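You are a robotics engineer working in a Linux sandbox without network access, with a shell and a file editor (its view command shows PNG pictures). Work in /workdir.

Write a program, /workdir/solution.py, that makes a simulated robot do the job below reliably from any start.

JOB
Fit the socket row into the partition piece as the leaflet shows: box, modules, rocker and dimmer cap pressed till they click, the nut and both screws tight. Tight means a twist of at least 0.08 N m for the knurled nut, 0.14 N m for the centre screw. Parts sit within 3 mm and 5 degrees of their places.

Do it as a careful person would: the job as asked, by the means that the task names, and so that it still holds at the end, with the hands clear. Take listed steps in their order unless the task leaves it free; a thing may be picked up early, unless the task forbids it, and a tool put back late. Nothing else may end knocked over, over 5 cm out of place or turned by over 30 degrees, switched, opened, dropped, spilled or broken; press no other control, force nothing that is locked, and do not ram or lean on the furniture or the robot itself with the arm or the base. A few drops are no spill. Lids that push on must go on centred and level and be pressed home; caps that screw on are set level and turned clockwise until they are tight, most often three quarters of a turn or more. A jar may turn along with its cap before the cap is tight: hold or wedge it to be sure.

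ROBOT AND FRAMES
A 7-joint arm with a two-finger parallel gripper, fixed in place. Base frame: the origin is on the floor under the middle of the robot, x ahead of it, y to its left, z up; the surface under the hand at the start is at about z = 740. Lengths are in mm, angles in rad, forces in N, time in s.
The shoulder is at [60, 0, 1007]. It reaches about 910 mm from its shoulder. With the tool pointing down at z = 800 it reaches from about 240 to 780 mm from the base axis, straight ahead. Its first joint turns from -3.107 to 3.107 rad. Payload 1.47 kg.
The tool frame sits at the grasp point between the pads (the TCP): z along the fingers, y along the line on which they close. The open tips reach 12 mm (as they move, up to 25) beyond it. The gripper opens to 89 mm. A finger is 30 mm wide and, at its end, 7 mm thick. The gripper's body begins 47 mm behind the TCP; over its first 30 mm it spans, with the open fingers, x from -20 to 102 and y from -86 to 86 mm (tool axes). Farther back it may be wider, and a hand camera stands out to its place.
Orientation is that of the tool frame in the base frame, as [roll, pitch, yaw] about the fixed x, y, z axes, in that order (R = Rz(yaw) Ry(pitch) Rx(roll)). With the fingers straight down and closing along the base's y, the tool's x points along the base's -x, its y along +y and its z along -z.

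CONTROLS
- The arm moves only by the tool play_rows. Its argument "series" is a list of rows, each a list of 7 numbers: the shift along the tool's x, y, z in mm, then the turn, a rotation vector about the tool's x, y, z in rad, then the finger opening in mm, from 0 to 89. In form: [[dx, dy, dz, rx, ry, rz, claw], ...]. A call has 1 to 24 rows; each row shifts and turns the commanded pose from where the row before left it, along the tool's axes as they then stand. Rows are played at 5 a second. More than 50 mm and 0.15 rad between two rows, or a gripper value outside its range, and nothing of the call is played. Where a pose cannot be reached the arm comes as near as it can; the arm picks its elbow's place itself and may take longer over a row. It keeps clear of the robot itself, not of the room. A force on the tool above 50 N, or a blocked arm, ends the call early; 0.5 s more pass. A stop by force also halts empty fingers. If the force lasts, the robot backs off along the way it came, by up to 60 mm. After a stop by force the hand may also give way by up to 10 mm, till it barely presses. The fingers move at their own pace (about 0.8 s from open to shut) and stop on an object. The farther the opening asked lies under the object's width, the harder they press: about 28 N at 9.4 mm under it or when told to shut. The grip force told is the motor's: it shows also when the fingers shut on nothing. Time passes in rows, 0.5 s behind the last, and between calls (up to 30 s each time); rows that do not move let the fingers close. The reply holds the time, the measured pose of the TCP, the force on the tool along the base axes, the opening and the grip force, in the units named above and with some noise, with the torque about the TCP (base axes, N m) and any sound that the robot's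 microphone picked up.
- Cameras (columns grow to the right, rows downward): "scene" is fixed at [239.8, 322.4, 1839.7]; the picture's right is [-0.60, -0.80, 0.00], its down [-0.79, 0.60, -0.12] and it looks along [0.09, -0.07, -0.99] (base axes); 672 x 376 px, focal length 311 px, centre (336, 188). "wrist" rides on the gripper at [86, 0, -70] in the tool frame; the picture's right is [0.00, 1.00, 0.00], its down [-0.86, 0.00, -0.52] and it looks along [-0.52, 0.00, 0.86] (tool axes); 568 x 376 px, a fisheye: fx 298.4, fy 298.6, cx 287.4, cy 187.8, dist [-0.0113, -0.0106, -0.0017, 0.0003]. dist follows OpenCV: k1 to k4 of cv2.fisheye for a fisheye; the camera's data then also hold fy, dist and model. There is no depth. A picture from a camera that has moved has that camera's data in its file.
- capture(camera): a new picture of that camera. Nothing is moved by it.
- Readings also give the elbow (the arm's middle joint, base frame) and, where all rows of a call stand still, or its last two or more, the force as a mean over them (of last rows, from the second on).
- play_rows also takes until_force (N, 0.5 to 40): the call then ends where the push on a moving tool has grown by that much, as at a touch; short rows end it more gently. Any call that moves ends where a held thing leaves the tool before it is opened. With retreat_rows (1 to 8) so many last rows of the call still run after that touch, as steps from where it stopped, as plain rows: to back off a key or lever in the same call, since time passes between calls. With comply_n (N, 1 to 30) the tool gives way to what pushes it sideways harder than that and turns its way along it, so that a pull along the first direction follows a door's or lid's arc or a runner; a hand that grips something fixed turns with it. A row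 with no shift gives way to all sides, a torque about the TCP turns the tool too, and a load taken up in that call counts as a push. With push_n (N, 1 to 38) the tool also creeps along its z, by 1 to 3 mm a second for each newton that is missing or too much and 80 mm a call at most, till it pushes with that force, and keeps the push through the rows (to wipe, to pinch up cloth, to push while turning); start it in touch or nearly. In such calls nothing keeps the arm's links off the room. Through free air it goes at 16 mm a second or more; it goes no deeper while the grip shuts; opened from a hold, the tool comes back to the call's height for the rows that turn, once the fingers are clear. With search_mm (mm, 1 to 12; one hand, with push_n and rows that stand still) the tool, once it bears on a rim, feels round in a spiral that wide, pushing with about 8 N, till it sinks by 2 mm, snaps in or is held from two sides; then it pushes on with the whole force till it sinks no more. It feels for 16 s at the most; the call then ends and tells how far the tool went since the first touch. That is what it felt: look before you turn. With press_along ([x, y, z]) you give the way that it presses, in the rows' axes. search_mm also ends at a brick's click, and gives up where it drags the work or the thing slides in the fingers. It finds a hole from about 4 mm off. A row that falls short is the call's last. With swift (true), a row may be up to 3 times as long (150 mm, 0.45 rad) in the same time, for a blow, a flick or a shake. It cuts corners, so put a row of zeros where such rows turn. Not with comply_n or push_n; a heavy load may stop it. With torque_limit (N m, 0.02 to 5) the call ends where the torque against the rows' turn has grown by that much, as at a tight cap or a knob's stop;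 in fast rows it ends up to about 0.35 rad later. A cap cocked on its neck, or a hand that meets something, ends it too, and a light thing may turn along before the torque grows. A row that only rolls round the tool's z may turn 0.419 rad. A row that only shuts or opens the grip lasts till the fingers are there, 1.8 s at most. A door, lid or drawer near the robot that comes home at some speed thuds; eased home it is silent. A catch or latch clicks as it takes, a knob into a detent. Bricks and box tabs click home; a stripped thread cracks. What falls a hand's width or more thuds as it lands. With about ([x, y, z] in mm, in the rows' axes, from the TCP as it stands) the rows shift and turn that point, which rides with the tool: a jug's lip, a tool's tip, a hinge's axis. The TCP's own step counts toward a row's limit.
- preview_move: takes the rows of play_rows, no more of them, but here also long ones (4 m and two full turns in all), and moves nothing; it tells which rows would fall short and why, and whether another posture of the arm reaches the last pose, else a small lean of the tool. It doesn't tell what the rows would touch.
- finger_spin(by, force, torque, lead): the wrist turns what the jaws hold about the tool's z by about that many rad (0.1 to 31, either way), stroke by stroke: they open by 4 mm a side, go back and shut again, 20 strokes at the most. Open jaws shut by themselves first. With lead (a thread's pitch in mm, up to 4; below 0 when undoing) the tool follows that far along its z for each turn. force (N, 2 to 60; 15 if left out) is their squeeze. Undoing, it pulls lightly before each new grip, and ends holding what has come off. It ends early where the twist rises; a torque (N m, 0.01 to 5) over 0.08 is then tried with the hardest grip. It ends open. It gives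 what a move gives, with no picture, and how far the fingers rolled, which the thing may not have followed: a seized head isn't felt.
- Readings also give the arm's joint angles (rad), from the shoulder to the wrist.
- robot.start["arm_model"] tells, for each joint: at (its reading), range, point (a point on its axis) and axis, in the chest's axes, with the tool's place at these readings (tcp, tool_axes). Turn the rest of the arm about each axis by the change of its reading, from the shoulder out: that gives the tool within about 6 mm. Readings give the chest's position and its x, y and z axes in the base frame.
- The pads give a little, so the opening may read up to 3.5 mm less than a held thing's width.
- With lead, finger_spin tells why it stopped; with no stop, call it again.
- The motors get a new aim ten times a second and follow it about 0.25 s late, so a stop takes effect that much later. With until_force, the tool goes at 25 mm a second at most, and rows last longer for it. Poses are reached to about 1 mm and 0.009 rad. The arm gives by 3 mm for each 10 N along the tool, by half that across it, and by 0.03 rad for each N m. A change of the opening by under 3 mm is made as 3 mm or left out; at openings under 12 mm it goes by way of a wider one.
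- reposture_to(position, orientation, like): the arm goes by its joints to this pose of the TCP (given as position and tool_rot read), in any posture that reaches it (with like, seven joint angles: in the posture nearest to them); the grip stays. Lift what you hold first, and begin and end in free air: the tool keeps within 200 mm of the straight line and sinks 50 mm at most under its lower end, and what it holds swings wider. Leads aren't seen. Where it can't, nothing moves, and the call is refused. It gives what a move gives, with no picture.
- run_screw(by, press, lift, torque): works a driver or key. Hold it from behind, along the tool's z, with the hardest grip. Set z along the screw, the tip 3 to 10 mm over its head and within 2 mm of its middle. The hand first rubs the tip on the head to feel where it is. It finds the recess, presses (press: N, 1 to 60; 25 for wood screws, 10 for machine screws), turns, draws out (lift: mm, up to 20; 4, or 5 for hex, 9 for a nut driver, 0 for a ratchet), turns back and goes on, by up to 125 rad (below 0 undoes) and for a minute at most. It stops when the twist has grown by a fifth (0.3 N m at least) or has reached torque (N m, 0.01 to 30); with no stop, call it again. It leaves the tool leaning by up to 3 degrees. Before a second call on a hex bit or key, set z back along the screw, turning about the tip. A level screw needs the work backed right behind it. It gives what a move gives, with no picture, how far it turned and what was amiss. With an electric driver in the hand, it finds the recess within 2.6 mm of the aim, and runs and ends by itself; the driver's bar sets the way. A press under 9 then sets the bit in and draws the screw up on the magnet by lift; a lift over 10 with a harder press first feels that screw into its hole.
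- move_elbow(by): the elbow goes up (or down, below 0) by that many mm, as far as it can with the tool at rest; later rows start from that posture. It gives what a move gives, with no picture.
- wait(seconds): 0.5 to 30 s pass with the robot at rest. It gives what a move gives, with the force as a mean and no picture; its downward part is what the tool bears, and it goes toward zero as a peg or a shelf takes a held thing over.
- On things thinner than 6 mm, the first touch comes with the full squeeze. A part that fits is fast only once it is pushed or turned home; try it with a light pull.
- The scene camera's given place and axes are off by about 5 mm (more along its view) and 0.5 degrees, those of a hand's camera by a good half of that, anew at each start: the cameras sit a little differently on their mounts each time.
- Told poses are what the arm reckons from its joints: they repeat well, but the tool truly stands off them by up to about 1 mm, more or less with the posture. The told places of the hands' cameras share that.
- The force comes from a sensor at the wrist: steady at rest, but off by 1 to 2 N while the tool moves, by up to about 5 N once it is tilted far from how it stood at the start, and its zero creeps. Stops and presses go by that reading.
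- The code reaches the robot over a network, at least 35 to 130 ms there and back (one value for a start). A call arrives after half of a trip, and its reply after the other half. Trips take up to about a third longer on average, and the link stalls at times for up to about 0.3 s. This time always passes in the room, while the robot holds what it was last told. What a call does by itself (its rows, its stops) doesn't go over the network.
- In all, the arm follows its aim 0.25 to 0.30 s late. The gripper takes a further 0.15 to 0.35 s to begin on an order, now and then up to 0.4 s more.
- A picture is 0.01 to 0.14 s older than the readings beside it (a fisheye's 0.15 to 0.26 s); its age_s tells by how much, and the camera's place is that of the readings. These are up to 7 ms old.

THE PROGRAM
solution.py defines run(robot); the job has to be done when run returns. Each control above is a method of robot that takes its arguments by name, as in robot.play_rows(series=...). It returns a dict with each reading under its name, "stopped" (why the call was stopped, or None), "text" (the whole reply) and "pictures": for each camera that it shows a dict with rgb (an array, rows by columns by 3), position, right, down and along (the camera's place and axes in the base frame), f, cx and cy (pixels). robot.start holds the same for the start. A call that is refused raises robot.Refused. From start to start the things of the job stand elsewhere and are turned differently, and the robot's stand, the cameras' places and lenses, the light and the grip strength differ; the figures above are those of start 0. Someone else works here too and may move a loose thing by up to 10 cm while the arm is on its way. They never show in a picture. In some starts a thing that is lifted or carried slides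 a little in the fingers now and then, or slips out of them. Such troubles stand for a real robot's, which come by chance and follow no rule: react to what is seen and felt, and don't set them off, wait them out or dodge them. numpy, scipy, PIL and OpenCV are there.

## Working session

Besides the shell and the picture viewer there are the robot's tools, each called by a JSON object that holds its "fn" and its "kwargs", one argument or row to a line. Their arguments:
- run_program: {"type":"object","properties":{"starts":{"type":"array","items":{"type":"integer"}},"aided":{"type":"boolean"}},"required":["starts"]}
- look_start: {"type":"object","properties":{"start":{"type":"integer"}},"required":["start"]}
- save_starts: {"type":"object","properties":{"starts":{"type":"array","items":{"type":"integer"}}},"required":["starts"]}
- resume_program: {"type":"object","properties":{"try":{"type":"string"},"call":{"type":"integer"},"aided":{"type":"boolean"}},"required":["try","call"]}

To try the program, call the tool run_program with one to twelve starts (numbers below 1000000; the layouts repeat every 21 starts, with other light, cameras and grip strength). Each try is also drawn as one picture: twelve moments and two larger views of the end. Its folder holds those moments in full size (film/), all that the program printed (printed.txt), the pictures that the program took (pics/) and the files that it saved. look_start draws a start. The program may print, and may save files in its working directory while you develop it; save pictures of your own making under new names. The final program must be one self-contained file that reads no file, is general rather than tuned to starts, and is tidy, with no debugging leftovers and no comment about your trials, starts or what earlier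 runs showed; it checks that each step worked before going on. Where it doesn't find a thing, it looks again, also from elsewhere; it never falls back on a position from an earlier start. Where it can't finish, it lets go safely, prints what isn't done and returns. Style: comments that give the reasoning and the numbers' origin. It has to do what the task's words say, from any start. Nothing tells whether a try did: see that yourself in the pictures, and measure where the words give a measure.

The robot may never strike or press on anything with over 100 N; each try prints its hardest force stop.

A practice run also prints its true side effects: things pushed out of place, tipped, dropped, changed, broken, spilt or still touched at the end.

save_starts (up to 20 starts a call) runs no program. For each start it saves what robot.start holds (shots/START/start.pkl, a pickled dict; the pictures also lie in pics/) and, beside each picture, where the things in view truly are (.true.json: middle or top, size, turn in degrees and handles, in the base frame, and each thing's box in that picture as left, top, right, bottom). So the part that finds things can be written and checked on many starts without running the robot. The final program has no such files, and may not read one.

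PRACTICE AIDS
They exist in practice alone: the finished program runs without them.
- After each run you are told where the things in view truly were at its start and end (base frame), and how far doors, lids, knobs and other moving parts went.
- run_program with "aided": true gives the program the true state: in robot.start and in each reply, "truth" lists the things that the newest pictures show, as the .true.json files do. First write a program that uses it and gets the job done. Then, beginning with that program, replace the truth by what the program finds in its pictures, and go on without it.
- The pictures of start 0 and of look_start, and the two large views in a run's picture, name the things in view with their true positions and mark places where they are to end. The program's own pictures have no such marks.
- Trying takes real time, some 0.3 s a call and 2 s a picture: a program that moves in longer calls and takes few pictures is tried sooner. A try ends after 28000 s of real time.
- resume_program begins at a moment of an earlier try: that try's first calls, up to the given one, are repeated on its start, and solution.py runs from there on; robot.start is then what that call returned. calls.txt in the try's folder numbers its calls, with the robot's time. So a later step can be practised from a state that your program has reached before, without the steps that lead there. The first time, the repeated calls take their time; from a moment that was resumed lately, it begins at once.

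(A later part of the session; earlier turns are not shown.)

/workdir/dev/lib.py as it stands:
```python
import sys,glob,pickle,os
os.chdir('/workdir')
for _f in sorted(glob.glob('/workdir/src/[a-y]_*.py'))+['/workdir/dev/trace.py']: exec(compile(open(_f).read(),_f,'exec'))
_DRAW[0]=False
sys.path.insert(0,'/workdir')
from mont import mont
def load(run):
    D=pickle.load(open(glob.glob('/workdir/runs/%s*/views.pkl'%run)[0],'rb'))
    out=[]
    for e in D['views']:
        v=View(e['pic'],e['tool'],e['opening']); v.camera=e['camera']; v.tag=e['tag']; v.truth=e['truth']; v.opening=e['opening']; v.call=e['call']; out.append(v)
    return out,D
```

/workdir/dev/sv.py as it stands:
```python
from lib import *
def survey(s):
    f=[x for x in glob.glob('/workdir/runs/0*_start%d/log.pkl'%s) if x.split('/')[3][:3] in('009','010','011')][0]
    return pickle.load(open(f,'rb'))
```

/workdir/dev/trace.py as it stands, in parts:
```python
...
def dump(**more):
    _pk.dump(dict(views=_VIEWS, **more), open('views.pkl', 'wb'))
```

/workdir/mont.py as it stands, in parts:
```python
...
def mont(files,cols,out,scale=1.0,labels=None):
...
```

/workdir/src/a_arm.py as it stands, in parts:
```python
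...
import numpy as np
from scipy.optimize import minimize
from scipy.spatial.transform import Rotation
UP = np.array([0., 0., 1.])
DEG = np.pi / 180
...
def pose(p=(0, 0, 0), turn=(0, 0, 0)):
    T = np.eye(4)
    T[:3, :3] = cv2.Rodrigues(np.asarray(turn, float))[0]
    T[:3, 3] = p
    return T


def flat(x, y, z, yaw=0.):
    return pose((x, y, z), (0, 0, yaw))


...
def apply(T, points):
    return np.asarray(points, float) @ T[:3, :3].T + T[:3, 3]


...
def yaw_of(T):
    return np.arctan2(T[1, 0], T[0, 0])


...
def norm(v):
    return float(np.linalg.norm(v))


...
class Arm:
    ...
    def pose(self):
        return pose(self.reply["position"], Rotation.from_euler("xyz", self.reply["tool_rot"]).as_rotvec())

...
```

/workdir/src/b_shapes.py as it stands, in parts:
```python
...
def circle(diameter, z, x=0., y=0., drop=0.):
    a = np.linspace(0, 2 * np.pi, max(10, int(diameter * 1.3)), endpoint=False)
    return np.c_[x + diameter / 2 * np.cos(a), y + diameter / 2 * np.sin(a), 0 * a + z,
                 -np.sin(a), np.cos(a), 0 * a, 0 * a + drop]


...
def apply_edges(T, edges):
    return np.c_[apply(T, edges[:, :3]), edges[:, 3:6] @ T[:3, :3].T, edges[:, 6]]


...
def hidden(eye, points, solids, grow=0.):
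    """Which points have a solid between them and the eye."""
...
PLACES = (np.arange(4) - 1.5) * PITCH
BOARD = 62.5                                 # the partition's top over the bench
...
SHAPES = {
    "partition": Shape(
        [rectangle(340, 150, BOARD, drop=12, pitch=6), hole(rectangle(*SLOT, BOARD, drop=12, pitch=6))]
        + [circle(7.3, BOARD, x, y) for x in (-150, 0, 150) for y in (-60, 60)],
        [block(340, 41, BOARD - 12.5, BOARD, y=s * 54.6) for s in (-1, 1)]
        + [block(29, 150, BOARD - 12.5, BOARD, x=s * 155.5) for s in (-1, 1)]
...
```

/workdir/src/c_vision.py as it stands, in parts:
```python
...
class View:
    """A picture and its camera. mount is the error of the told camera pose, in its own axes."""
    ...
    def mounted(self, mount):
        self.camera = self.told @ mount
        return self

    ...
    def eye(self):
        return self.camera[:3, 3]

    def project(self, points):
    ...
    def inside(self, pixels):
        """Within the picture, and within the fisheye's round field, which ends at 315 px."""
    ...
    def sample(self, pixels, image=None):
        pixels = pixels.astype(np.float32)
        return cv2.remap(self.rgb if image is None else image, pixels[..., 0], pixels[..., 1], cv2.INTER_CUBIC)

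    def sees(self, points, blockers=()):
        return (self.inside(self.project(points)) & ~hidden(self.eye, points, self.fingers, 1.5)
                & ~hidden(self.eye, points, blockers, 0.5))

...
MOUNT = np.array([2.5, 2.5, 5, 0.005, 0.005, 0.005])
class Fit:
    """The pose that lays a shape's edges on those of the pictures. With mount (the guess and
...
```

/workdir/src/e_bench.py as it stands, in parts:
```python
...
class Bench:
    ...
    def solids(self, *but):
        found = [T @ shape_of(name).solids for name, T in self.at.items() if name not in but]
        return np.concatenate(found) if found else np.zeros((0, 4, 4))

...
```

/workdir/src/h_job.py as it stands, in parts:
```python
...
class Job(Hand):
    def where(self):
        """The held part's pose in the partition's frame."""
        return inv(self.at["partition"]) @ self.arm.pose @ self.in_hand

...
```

View /workdir/v/s.png

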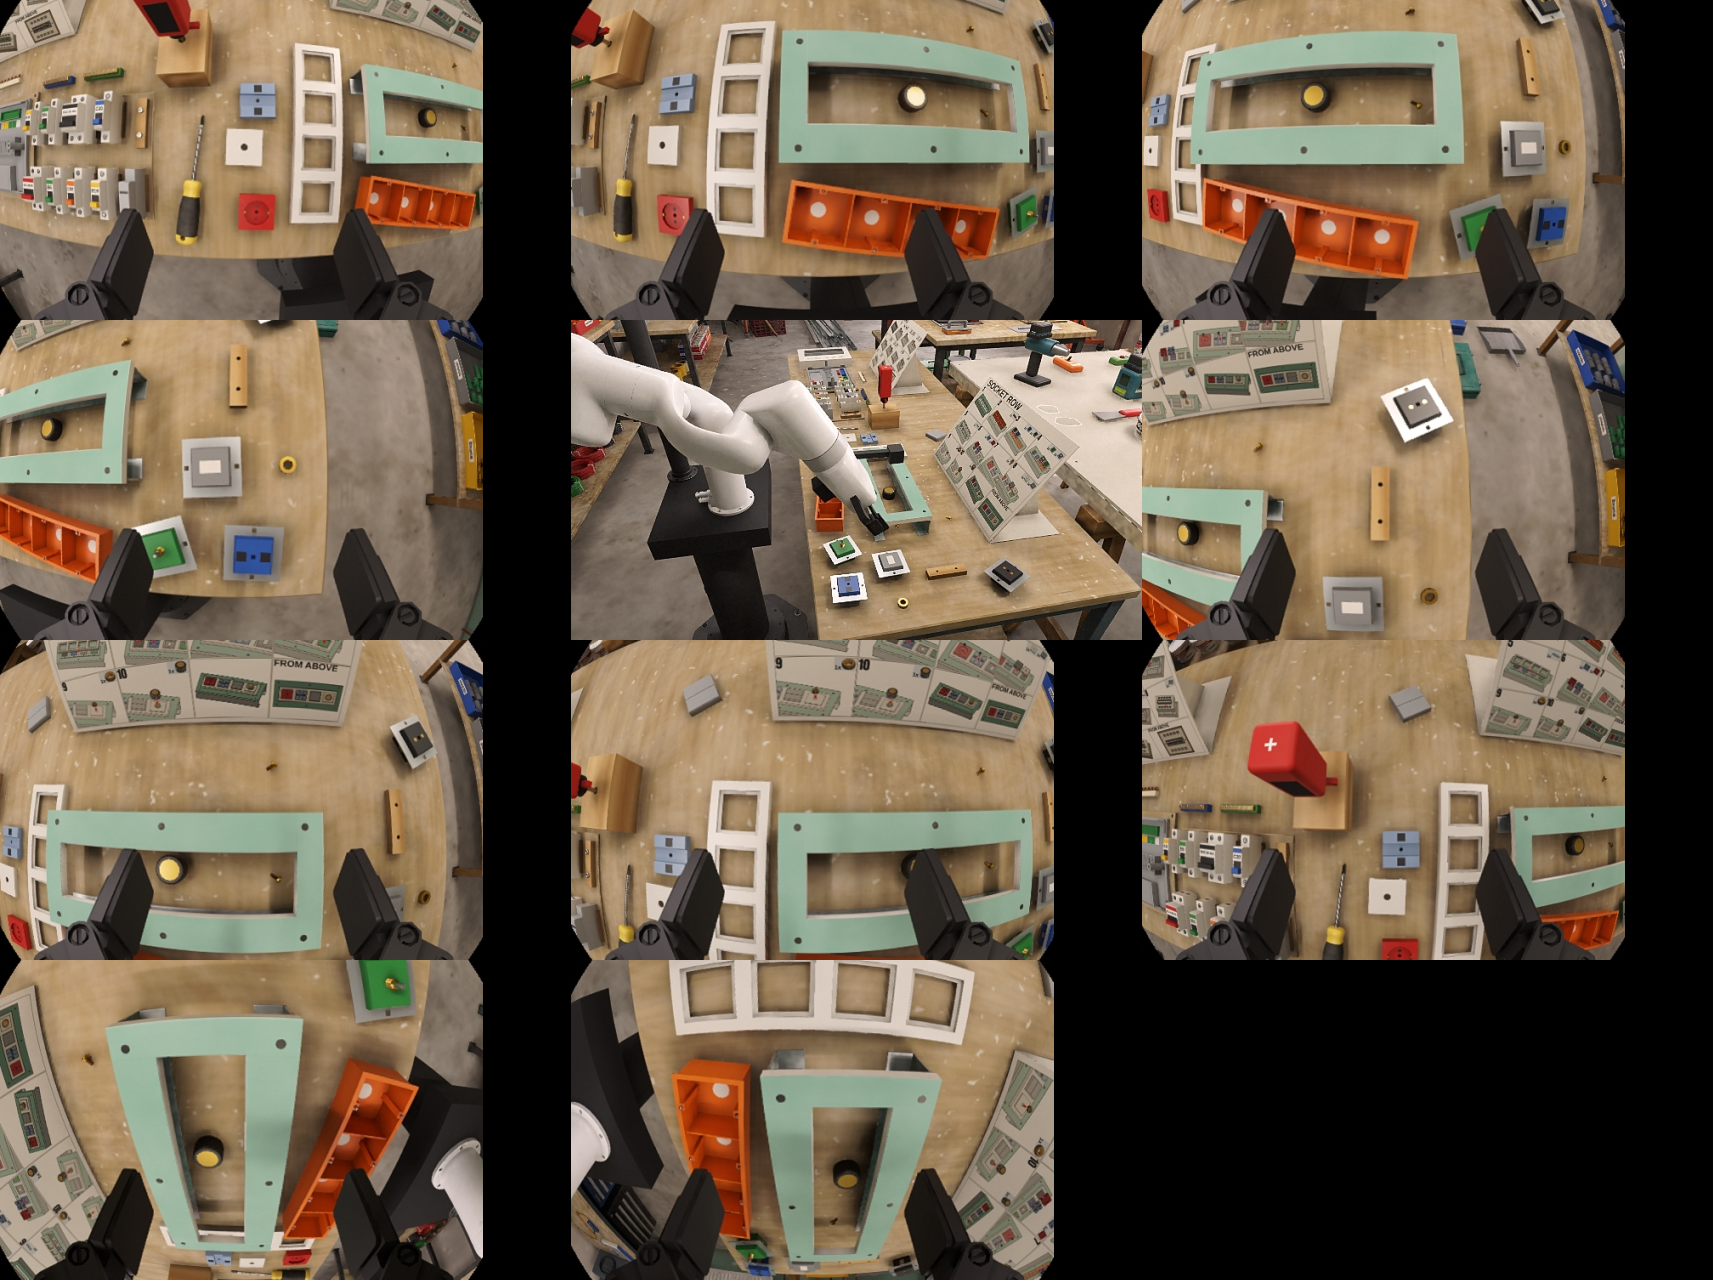

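View /workdir/v/s2.png

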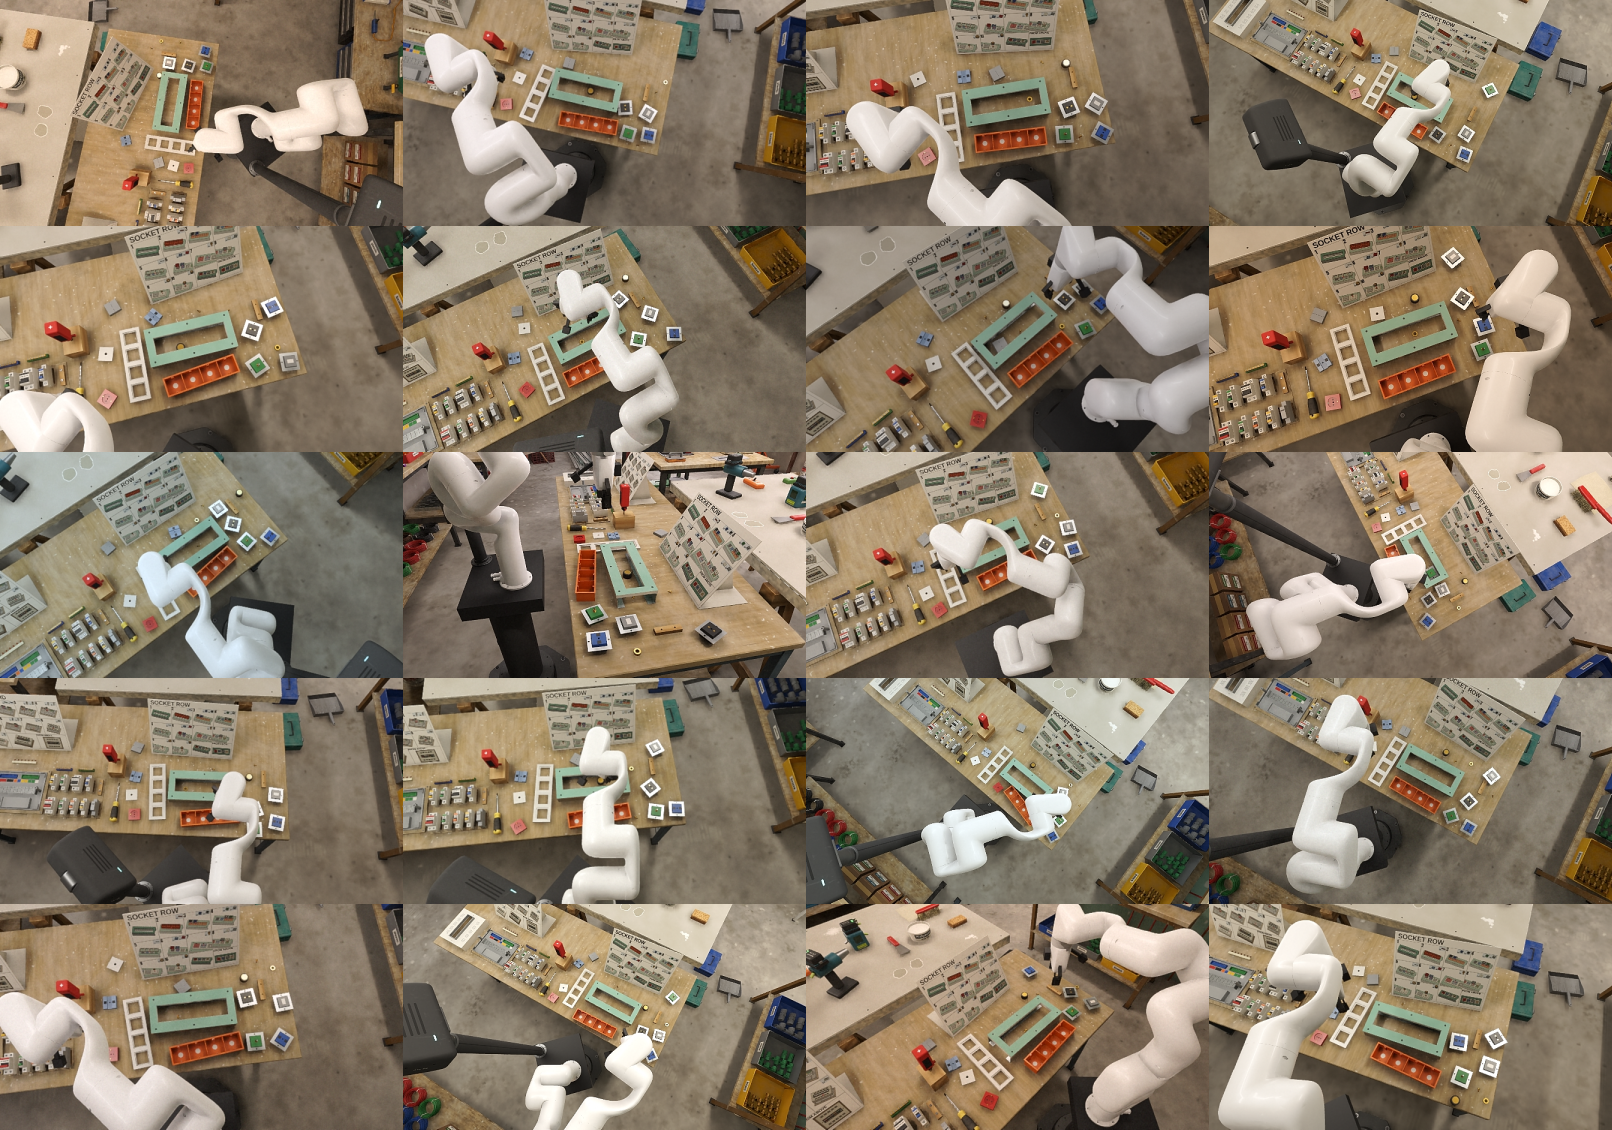

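```bash
cd /workdir; grep -l "left the tool\|thud" runs/*/trace.txt runs/*/printed.txt 2>/dev/null; for f in $(grep -l "left the tool" runs/*/trace.txt); do echo $f; grep -B7 -A3 "left the tool" $f | cut -c1-260; done | head -60
```

```text
runs/020_start10/trace.txt
runs/027_start31/trace.txt
runs/028_start31/trace.txt
runs/033_start31/trace.txt
runs/020_start10/trace.txt
  #48 rows13 {'until_force': 6} t 57.2 [394.9, -351.5, 792.6] F [0.1, 0.1, -0.1] w 61.9 0.0 j3 -0.04 
  #49 rows3  t 59.0 [394.8, -351.4, 792.6] F [-0.1, -0.1, 0.1] w 45.8 27.8 j3 -0.04 
  #50 rows4  t 60.4 [394.8, -349.6, 883.3] F [0.0, 0.4, -0.8] w 45.8 28.1 j3 -0.05 
  #51 rows1  t 61.2 [394.7, -350.2, 882.5] F [0.0, 0.0, -0.9] w 45.8 28.3 j3 -0.05 
  #52 capture 7 power module
   fit 11 ['power module'] [ 393.59 -350.59  829.51] [ 0.09 -0.1  32.1 ] share 0.86 n 122 miss 0.19
in hand [-0.26  1.23 52.98] [  0.06  -0.02 -90.08]
  #53 reposture_to  t 63.1 [499.4, -41.9, 905.5] F [0.9, 2.6, 0.3] w 16.4 2.0 j3 0.27 stopped: the held thing left the tool; the commanded pose is now the measured one
runs/027_start31/trace.txt
  #345 rows1 {'until_force': 6} t 597.5 [495.6, -53.8, 850.7] F [0.4, 0.5, 0.5] w 8.8 27.8 j3 -0.02 
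  #346 rows14 {'until_force': 4} t 600.0 [494.9, -53.5, 845.4] F [0.4, 0.4, 0.5] w 8.8 27.7 j3 -0.02 stopped in row 9: FORCE
stop (-1.2, 0) [-2.14 -0.04 -2.21]
  #347 rows2 {'push_n': 10, 'search_mm': 3, 'press_along': [-0.9723699203976768, -5.551115123125783e-17, 0.23344536385590497]} t 607.0 [495.1, -54.0, 841.5] F [0.2, 1.3, 0.6] w 8.8 27.8 j3 -0.02  | the tool went since the first touch: [0.2, -0.7, -3.9] | stopp
  r [-1.44  0.07 -5.98] [0.2 1.3 0.6] 607.0 stopped in row 2: it sank and bears again, or is h
  #348 rows1  t 607.9 [495.1, -53.9, 841.5] F [0.0, 1.0, 0.2] w 8.8 28.5 j3 -0.02 
  #349 capture 5 screw 2
  #350 rows5  t 609.6 [496.0, -53.9, 855.7] F [0.0, 0.4, 0.3] w 0.0 22.7 j3 -0.02 stopped in row 5: the held thing left the tool; the commanded pose is now the measured one
  #351 rows1 {'until_force': 6} t 610.4 [493.5, -55.6, 850.9] F [0.4, 0.3, 0.3] w 0.0 23.3 j3 -0.02 
  #352 rows14 {'until_force': 4} t 612.7 [493.5, -55.1, 846.7] F [0.4, 0.4, 1.1] w 0.0 22.1 j3 -0.02 stopped in row 8: FORCE
stop (0, -1.2) [-0.33 -1.55 -0.78]
runs/028_start31/trace.txt
  #362 rows1 {'until_force': 6} t 635.1 [493.4, -53.6, 850.9] F [0.3, 0.2, 0.2] w 8.8 27.6 j3 -0.04 
  #363 rows14 {'until_force': 4} t 637.7 [493.7, -53.3, 845.4] F [0.2, 0.1, 0.9] w 8.8 28.0 j3 -0.04 stopped in row 10: FORCE
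stop (-1.5, -1.5) [-1.88 -1.13 -1.93]
  #364 rows2 {'push_n': 10, 'search_mm': 3, 'press_along': [-0.9723699203976768, -5.551115123125783e-17, 0.23344536385590497]} t 645.1 [494.7, -52.5, 842.0] F [0.5, 0.6, 0.8] w 7.9 27.8 j3 -0.05  | the tool went since the first touch: [1.0, 0.6, -3.5] | stoppe
  r [-2.43  0.24 -5.16] [0.5 0.6 0.8] 645.1 it sank and bears again, or is held from two sides; 
  #365 rows1  t 645.9 [494.7, -52.4, 842.0] F [0.1, 1.0, 1.1] w 7.9 27.3 j3 -0.05 
  #366 capture 8 screw 2
  #367 rows5  t 647.5 [494.6, -52.7, 855.8] F [0.3, 0.3, 0.6] w 0.0 23.0 j3 -0.05 stopped in row 5: the held thing left the tool; the commanded pose is now the measured one
  #368 rows1 {'until_force': 6} t 648.4 [496.5, -54.2, 851.8] F [0.0, 0.5, 0.3] w 0.0 22.7 j3 -0.05 
  #369 rows13 {'until_force': 4} t 650.7 [496.3, -54.4, 846.4] F [0.1, 0.1, 1.6] w 0.0 22.3 j3 -0.05 stopped in row 8: FORCE
stop (-1, 1) [-0.54  1.87 -0.76]
```

```bash
cd /workdir/dev; cat >> sv.py <<'E'
NAMES={'cavity box':'box','four-way frame':'frame','switch rocker':'rocker','knurled nut':'nut','dimmer cap':'cap','electric cross screwdriver':'driver','socket row leaflet':'leaflet'}
def world(s):
    """views (calibrated), W, truth poses"""
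    L=survey(s); V=[]
    for e in L['log']:
        if e['cam']=='wrist':
            T=np.eye(4); T[:3,:3]=e['R']; T[:3,3]=e['p']; V.append(View(e['pic'],T,e['width']))
    cache='/workdir/dev/cal%d.pkl'%s
    if not os.path.exists(cache):
        x=pickle.load(open('/workdir/dev/part.pkl','rb'))[s]
        f=Fit(SHAPES['partition'],flat(x[0],x[1],739.8,x[3]/100),V,np.array([15,15,0.05,0.001,0.001,0.1]),8.,mount=(np.eye(4),MOUNT))
        pickle.dump((f.pose,f.mount),open(cache,'wb')); print(s,f.share,f.mount[:3,3])
    W,M=pickle.load(open(cache,'rb'))
    for v in V: v.mounted(M)
    at={};S=[]
    for e in L['log']:
        for t in e['truth']:
            n=NAMES.get(t['name'],t['name'])
            if n=='centre screw':
                if not any(np.allclose(t['centre'],u['centre'],atol=3) for u in S): S.append(t)
            else:
                at[n]=flat(*t['centre'][:2],739.8,t['yaw']*DEG)
                if n=='leaflet': at[n]=at[n]@pose((0,-96,0))
    for i,t in enumerate(S): at['screw %d'%(i+1)]=flat(*t['centre'][:2],739.8,t['yaw']*DEG+np.pi)@pose((4.5,0,0))
    return V,W,at
E
cat > c16.py <<'E'
from sv import *
import collections
F=collections.defaultdict(list)
SP={'partition':[(x,y,BOARD) for x in(-100,-50,50,100) for y in(-50,50)],'box':[(x+dx,y,3) for x in PLACES for dx in(-18,18) for y in(-12,12)],
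'frame':[(x,y,12) for x in(-71,0,71) for y in(-20,0,20)],'socket cover':[(x,y,15) for x in(-21,21) for y in(-21,21)],'data cover':[(x,y,14) for x in(-18,18) for y in(-18,18)],
'rocker':[(x,y,13) for x in(-18,18) for y in(-18,18)],'dimmer cover':[(x,y,9) for x in(-18,18) for y in(-18,18)],'nut':[(8*np.cos(a),8*np.sin(a),9) for a in range(6)],'cap':[(15.5*np.cos(a),15.5*np.sin(a),22) for a in range(6)],'driver':[(x,y,225) for x in(-11,11) for y in(-11,11)]}
for m in('power','data','switch','dimmer'): SP[m+' module']=[(x,y,38) for x in(-15,15) for y in(-15,15)]
for s in range(20):
    V,W,at=world(s); at['partition']=W; at['driver']=W@pose((-440,100,0))
    print(s,W[:2,3],round(yaw_of(W)/DEG),[k for k in at if k not in SP and 'screw' not in k and k!='leaflet'][:0],len([k for k in at if k in SP]))
    g=apply(W,np.array([(x,y,0) for x in range(-380,400,10) for y in range(-200,200,10)]))
    for n,P in SP.items():
        if n not in at: continue
        P=apply(at[n],P); f=[]
        for v in V:
            ok=v.sees(P,W@SHAPES['partition'].solids if n!='partition' else ())
            if ok.mean()<.7 or norm(P.mean(0)-v.eye)>480: continue
            gg=g[v.sees(g)]; wood=np.median(v.sample(v.project(gg)[None])[0],0)
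            c=np.median(v.sample(v.project(P[ok])[None])[0],0); l=np.log((c+10)/(wood+10)); f.append([l[0]-l[1],l[2]-l[1],l[1]])
        if f: F[n].append(np.median(f,0))
for n,f in F.items(): f=np.array(f); print('%-14s'%n,len(f),np.median(f,0),f.min(0),f.max(0))
E
time python3 c16.py
```

```text
0 0.9644251626898048 [ 1.85 -0.99 -4.63]Traceback (most recent call last):
  File "/workdir/dev/c16.py", line 9, in <module>
    V,W,at=world(s); at['partition']=W; at['driver']=W@pose((-440,100,0))
           ~~~~~^^^
  File "/workdir/dev/sv.py", line 26, in world
    at[n]=flat(*t['centre'][:2],739.8,t['yaw']*DEG)
                                      ~^^^^^^^
KeyError: 'yaw'

real	0m1.147s
user	0m1.232s
sys	0m0.092s
```

```bash
cd /workdir/dev; sed -i "s/739.8,t\['yaw'\]\*DEG)$/739.8,t.get('yaw',0)*DEG)/" sv.py; time python3 c16.py
```

```text
0 [497.91 344.39] -45 [] 14
1 0.97610513739546 [-0.12 -1.98 -2.98]
1 [494.42 -10.27] -90 [] 14
2 0.9680327868852459 [-1.12 -0.   -0.11]
2 [495.72 -10.65] -90 [] 14
3 0.9630952380952381 [1.   0.97 0.7 ]
3 [392.88 377.31] -45 [] 14
4 0.9695409695409696 [-0.24  5.25  4.56]
4 [498.55 343.64] -45 [] 14
5 0.9011217282924803 [-0.4  -0.19 -1.93]
5 [427.43 342.5 ] -45 [] 14
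6 0.9853116315998413 [ 0.49 -1.29 -4.58]
6 [495.13  39.35] -90 [] 14
7 0.9640669661086158 [-0.06  1.33  0.98]
7 [495.23 -59.91] -90 [] 14
8 0.9836788707543008 [ 4.57  4.87 -6.23]
8 [ 377.87 -322.07] -135 [] 14
9 0.9560527367159408 [ 0.8  -1.46  5.64]
9 [494.36 -60.33] -90 [] 14
10 0.9299085764040053 [0.37 1.79 0.44]
10 [ 494.22 -111.01] -90 [] 14
11 0.9772908366533865 [ 1.38  1.4  -3.  ]
11 [426.96 342.63] -45 [] 14
12 0.9049811636668061 [0.21 2.87 3.9 ]
12 [427.81 343.71] -45 [] 14
13 0.9604150653343582 [ 1.97 -5.15 -2.14]
13 [461.8  380.04] -45 [] 14
14 0.9346049046321526 [ 1.38  0.67 -1.19]
14 [496.06 -60.47] -90 [] 14
15 0.9629186602870813 [ 1.15  0.63 -1.52]
15 [534.12 307.65] -45 [] 14
16 0.9819855884707767 [1.06 1.34 2.45]
16 [495.8   -9.73] -90 [] 14
17 0.9624025676295277 [ 2.16 -0.8  -4.96]
17 [426.44 342.28] -45 [] 14
18 0.9597946963216424 [-0.6   1.43  6.72]
18 [ 344.06 -356.3 ] -135 [] 14
19 0.9563189143341815 [ 1.55  1.23 -3.97]
19 [499.67 342.03] -45 [] 14
partition      20 [-0.27  0.17  0.24] [-0.3   0.15  0.21] [-0.25  0.18  0.27]
box            20 [ 0.86 -0.55 -0.86] [ 0.72 -0.66 -1.  ] [ 0.95 -0.35 -0.71]
frame          20 [-0.05  0.25  0.39] [-0.08  0.23  0.34] [0.03 0.27 0.47]
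socket cover   20 [ 0.91  0.2  -0.7 ] [ 0.76  0.13 -1.04] [ 1.14  0.22 -0.5 ]
data cover     20 [-0.16  0.41  0.13] [-0.18  0.36  0.06] [-0.13  0.43  0.24]
rocker         20 [-0.05  0.27  0.1 ] [-0.07  0.25 -0.03] [-0.04  0.28  0.18]
dimmer cover   20 [-0.05  0.25  0.39] [-0.08  0.24  0.35] [-0.02  0.26  0.44]
nut            20 [ 0.12 -0.37  0.06] [ 0.02 -0.47 -0.7 ] [ 0.19 -0.09  0.3 ]
cap            20 [ 0.05  0.08 -0.64] [ 0.02  0.05 -1.14] [ 0.07  0.16 -0.31]
driver         20 [ 0.97  0.16 -0.68] [ 0.93  0.14 -0.75] [ 1.    0.19 -0.62]
power module   20 [-0.04  0.24 -0.85] [-0.08  0.21 -1.12] [-0.02  0.27 -0.41]
data module    20 [-0.59  0.91 -0.57] [-0.65  0.72 -0.72] [-0.38  0.95 -0.27]
switch module  20 [-0.06  0.26 -0.08] [-0.1   0.23 -0.26] [-0.04  0.27  0.06]
dimmer module  20 [-0.8  -0.37 -0.13] [-0.9  -0.46 -0.21] [-0.5  -0.16  0.08]
real	0m17.234s
user	0m17.031s
sys	0m0.283s
```

```bash
cd /workdir; cat > src/d_survey.py <<'E'


# ---------------------------------------------------------------- finding things

def tone(rgb, wood):
    """A colour against the bench's: log of red / green, of blue / green, and of green. That
    takes out the camera's colour cast and exposure."""
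    red, green, blue = np.moveaxis(np.log((np.maximum(rgb, 0) + 10) / (wood + 10)), -1, 0)
    return np.stack([red - green, blue - green, green], -1)


class Survey:
    """Pictures from above, laid over each other on a grid round a level pose. An edge falls on
    the same cell in all of them only when the grid is set at its height."""

    def __init__(self, views, frame, half, cell=1.5):
        self.views, self.frame, self.cell = views, frame, cell
        x, y = (np.arange(-size, size, cell) for size in half)
        self.corner, self.grid = np.array([x[0], y[0]]), np.stack([*np.meshgrid(x, y), np.zeros((len(y), len(x)))], -1)
        self.cover(())

    def cover(self, solids):
        """Leave out of the pictures what is known already."""
        self.clear, self.spectra = [view.clear(solids) for view in self.views], {}

    def place(self, row, column, yaw=0.):
        return self.frame @ flat(*(self.corner + self.cell * np.array([column, row])), 0, yaw)

    def layers(self, height):
        """Each picture on the grid, with a weight that falls off with distance and slant."""
        points = apply(self.frame, self.grid + height * UP)
        for view, clear in zip(self.views, self.clear):
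            pixels = view.project(points)
            steep = (view.eye[2] - points[..., 2]) / np.linalg.norm(points - view.eye, axis=-1)
            yield view, view.sample(pixels), (view.sample(pixels, clear) > 0.9) * np.maximum(steep - 0.5, 0) ** 2

    def spectrum(self, height):
        """Edges as complex numbers with twice their angle, so that dark-light and light-dark
        count alike. They saturate from a step of 5 grey levels a cell, above the wood's grain."""
        if height not in self.spectra:
            total, weights = 0, 0.01
            for _, image, weight in self.layers(height):
                slope = cv2.Sobel(image, -1, 1, 0, scale=1 / 8) + 1j * cv2.Sobel(image, -1, 0, 1, scale=1 / 8)
                edge = (slope ** 2).mean(2)
                total, weights = total + weight * edge / (np.abs(edge) + 25), weights + weight
            self.spectra[height] = fft2((total / weights).astype(np.complex64))
        return self.spectra[height]

    def matches(self, shape, rest=np.eye(4), yaws=(0, 180), count=6):
        """The poses where the most of a shape's edges are met, as it rests so on the grid."""
        edges = apply_edges(rest, shape.edges)
        edges = edges[~hidden(np.array([0, 0, 5e3]), edges[:, :3], rest @ shape.solids, -0.4)]
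        radius, heights = np.linalg.norm(edges[:, :2], axis=1).max(), np.round(edges[:, 2] / 3) * 3
        size = self.grid.shape[:2]
        best, best_yaw = np.full(size, -1.), np.zeros(size)
        for yaw in np.arange(yaws[0] * DEG, yaws[1] * DEG, 2 * self.cell / radius):
            turned = apply_edges(flat(0, 0, 0, yaw), edges)
            columns, rows = np.round(turned[:, :2] / self.cell).astype(int).T
            across = -np.exp(2j * np.arctan2(turned[:, 4], turned[:, 3])) / len(edges)
            product = 0
            for height in np.unique(heights):
                pattern, here = np.zeros(size, np.complex64), heights == height
                np.add.at(pattern, (rows[here] % size[0], columns[here] % size[1]), across[here])
                product = product + self.spectrum(height) * fft2(pattern).conj()
            score = ifft2(product).real
            best, best_yaw = np.maximum(best, score), np.where(score > best, yaw, best_yaw)
        for _ in range(count):
            row, column = np.unravel_index(best.argmax(), size)
            yield best[row, column], self.place(row, column, best_yaw[row, column]) @ rest
            cv2.circle(best, (int(column), int(row)), int(12 / self.cell), -1, -1)

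    def tone_at(self, points):
        """The colour at some points; the median over the pictures sets glare aside."""
        tones = []
        for view, clear in zip(self.views, self.clear):
            pixels = view.project(points)[None]
            shown = view.sample(pixels, clear)[0] > 0.9
            if shown.mean() > 0.6 and norm((points.mean(0) - view.eye)[:2]) < 1.1 * (view.eye[2] - points[0, 2]):
                tones.append(np.median(tone(view.sample(pixels)[0, shown], view.wood), 0))
        return np.median(tones, 0) if tones else np.full(3, 9.)
E
python3 - <<'E'
s=open('/workdir/src/a_arm.py').read()
s=s.replace("from scipy.optimize import minimize","from scipy.fft import fft2, ifft2\nfrom scipy.optimize import minimize")
open('/workdir/src/a_arm.py','w').write(s)
s=open('/workdir/src/c_vision.py').read()
s=s.replace('''    def sees(self, points, blockers=()):''','''    def clear(self, solids):
        """A mask of the pixels that show neither the fingers nor these solids."""
        mask = self.inside(np.moveaxis(np.indices(self.rgb.shape[:2])[::-1], 0, -1)).astype(np.float32)
        for solid in (*self.fingers, *solids):
            # A fisheye bends long edges, so long solids are drawn piece by piece.
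            counts = np.ceil(np.linalg.norm(solid[:3, :3], axis=0) / 25).astype(int)
            lattice = np.stack(np.meshgrid(*(np.linspace(-1, 1, n + 1) for n in counts), indexing="ij"), -1)
            pixels = np.clip(self.project(apply(solid, lattice)), -2000, 2000).astype(np.int32)
            for i, j, k in np.ndindex(*counts):
                cv2.fillConvexPoly(mask, cv2.convexHull(pixels[i:i + 2, j:j + 2, k:k + 2].reshape(-1, 2)), 0)
        return cv2.erode(mask, np.ones((3, 3)))

    def meter(self, partition):
        """Take the bench's colour, which is most of what lies round the partition."""
        points = apply(partition, np.mgrid[-380:400:10, -200:200:10, 0:1].reshape(3, -1).T)
        self.wood = np.median(self.sample(self.project(points[self.sees(points)])[None])[0], 0)
        return self

    def sees(self, points, blockers=()):''')
open('/workdir/src/c_vision.py','w').write(s)
E
cat > dev/c17.py <<'E'
from sv import *
import time
ims=[]
for s in (9,6,11,15):
    V,W,at=world(s); V=[v.meter(W) for v in V[:8]]
    S=Survey(V,W@pose((0,50,0)),(540,330)); 
    S.cover(np.concatenate([W@SHAPES['partition'].solids,at['leaflet']@SHAPES['leaflet'].solids]))
    t=time.time(); tot=0;w=1e-3
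    for v,im,wt in S.layers(5): tot=tot+im*wt[...,None]; w=w+wt
    ims.append((tot/w[...,None]).clip(0,255).astype(np.uint8)[::-1,:,::-1])
    if s==9:
      for n in ('box','frame','power module','switch module','socket cover','rocker','dimmer cover','data cover','cap','nut'):
        t=time.time(); M=list(S.matches(SHAPES[n])); print(n,'%.1fs'%(time.time()-t),[(round(sc,2),round(norm((T-at[n])[:2,3]))) for sc,T in M])
mont(ims,2,'v/s.png')
E
cd dev; python3 c17.py
```

```text
box 2.9s [(np.float64(0.82), 2), (np.float64(0.58), 70), (np.float64(0.56), 71), (np.float64(0.56), 20), (np.float64(0.51), 22), (np.float64(0.48), 42)]
frame 3.4s [(np.float64(0.89), 1), (np.float64(0.66), 71), (np.float64(0.65), 70), (np.float64(0.52), 14), (np.float64(0.49), 11), (np.float64(0.48), 14)]
power module 1.7s [(np.float64(0.79), 2), (np.float64(0.74), 372), (np.float64(0.68), 349), (np.float64(0.65), 256), (np.float64(0.45), 267), (np.float64(0.41), 350)]
switch module 0.6s [(np.float64(0.78), 119), (np.float64(0.75), 1), (np.float64(0.72), 254), (np.float64(0.71), 116), (np.float64(0.49), 13), (np.float64(0.43), 262)]
socket cover 1.5s [(np.float64(0.73), 1), (np.float64(0.51), 98), (np.float64(0.5), 255), (np.float64(0.49), 189), (np.float64(0.49), 133), (np.float64(0.44), 100)]
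rocker 0.4s [(np.float64(0.91), 322), (np.float64(0.87), 247), (np.float64(0.85), 203), (np.float64(0.81), 338), (np.float64(0.81), 408), (np.float64(0.81), 421)]
dimmer cover 0.4s [(np.float64(0.96), 1), (np.float64(0.77), 76), (np.float64(0.7), 103), (np.float64(0.69), 184), (np.float64(0.66), 142), (np.float64(0.64), 135)]
data cover 0.4s [(np.float64(0.83), 0), (np.float64(0.46), 38), (np.float64(0.42), 20), (np.float64(0.4), 36), (np.float64(0.4), 20), (np.float64(0.38), 13)]
cap 1.1s [(np.float64(0.74), 1), (np.float64(0.43), 445), (np.float64(0.38), 366), (np.float64(0.35), 366), (np.float64(0.34), 279), (np.float64(0.34), 487)]
nut 0.1s [(np.float64(0.83), 1), (np.float64(0.66), 433), (np.float64(0.64), 498), (np.float64(0.63), 366), (np.float64(0.6), 304), (np.float64(0.45), 699)]
```

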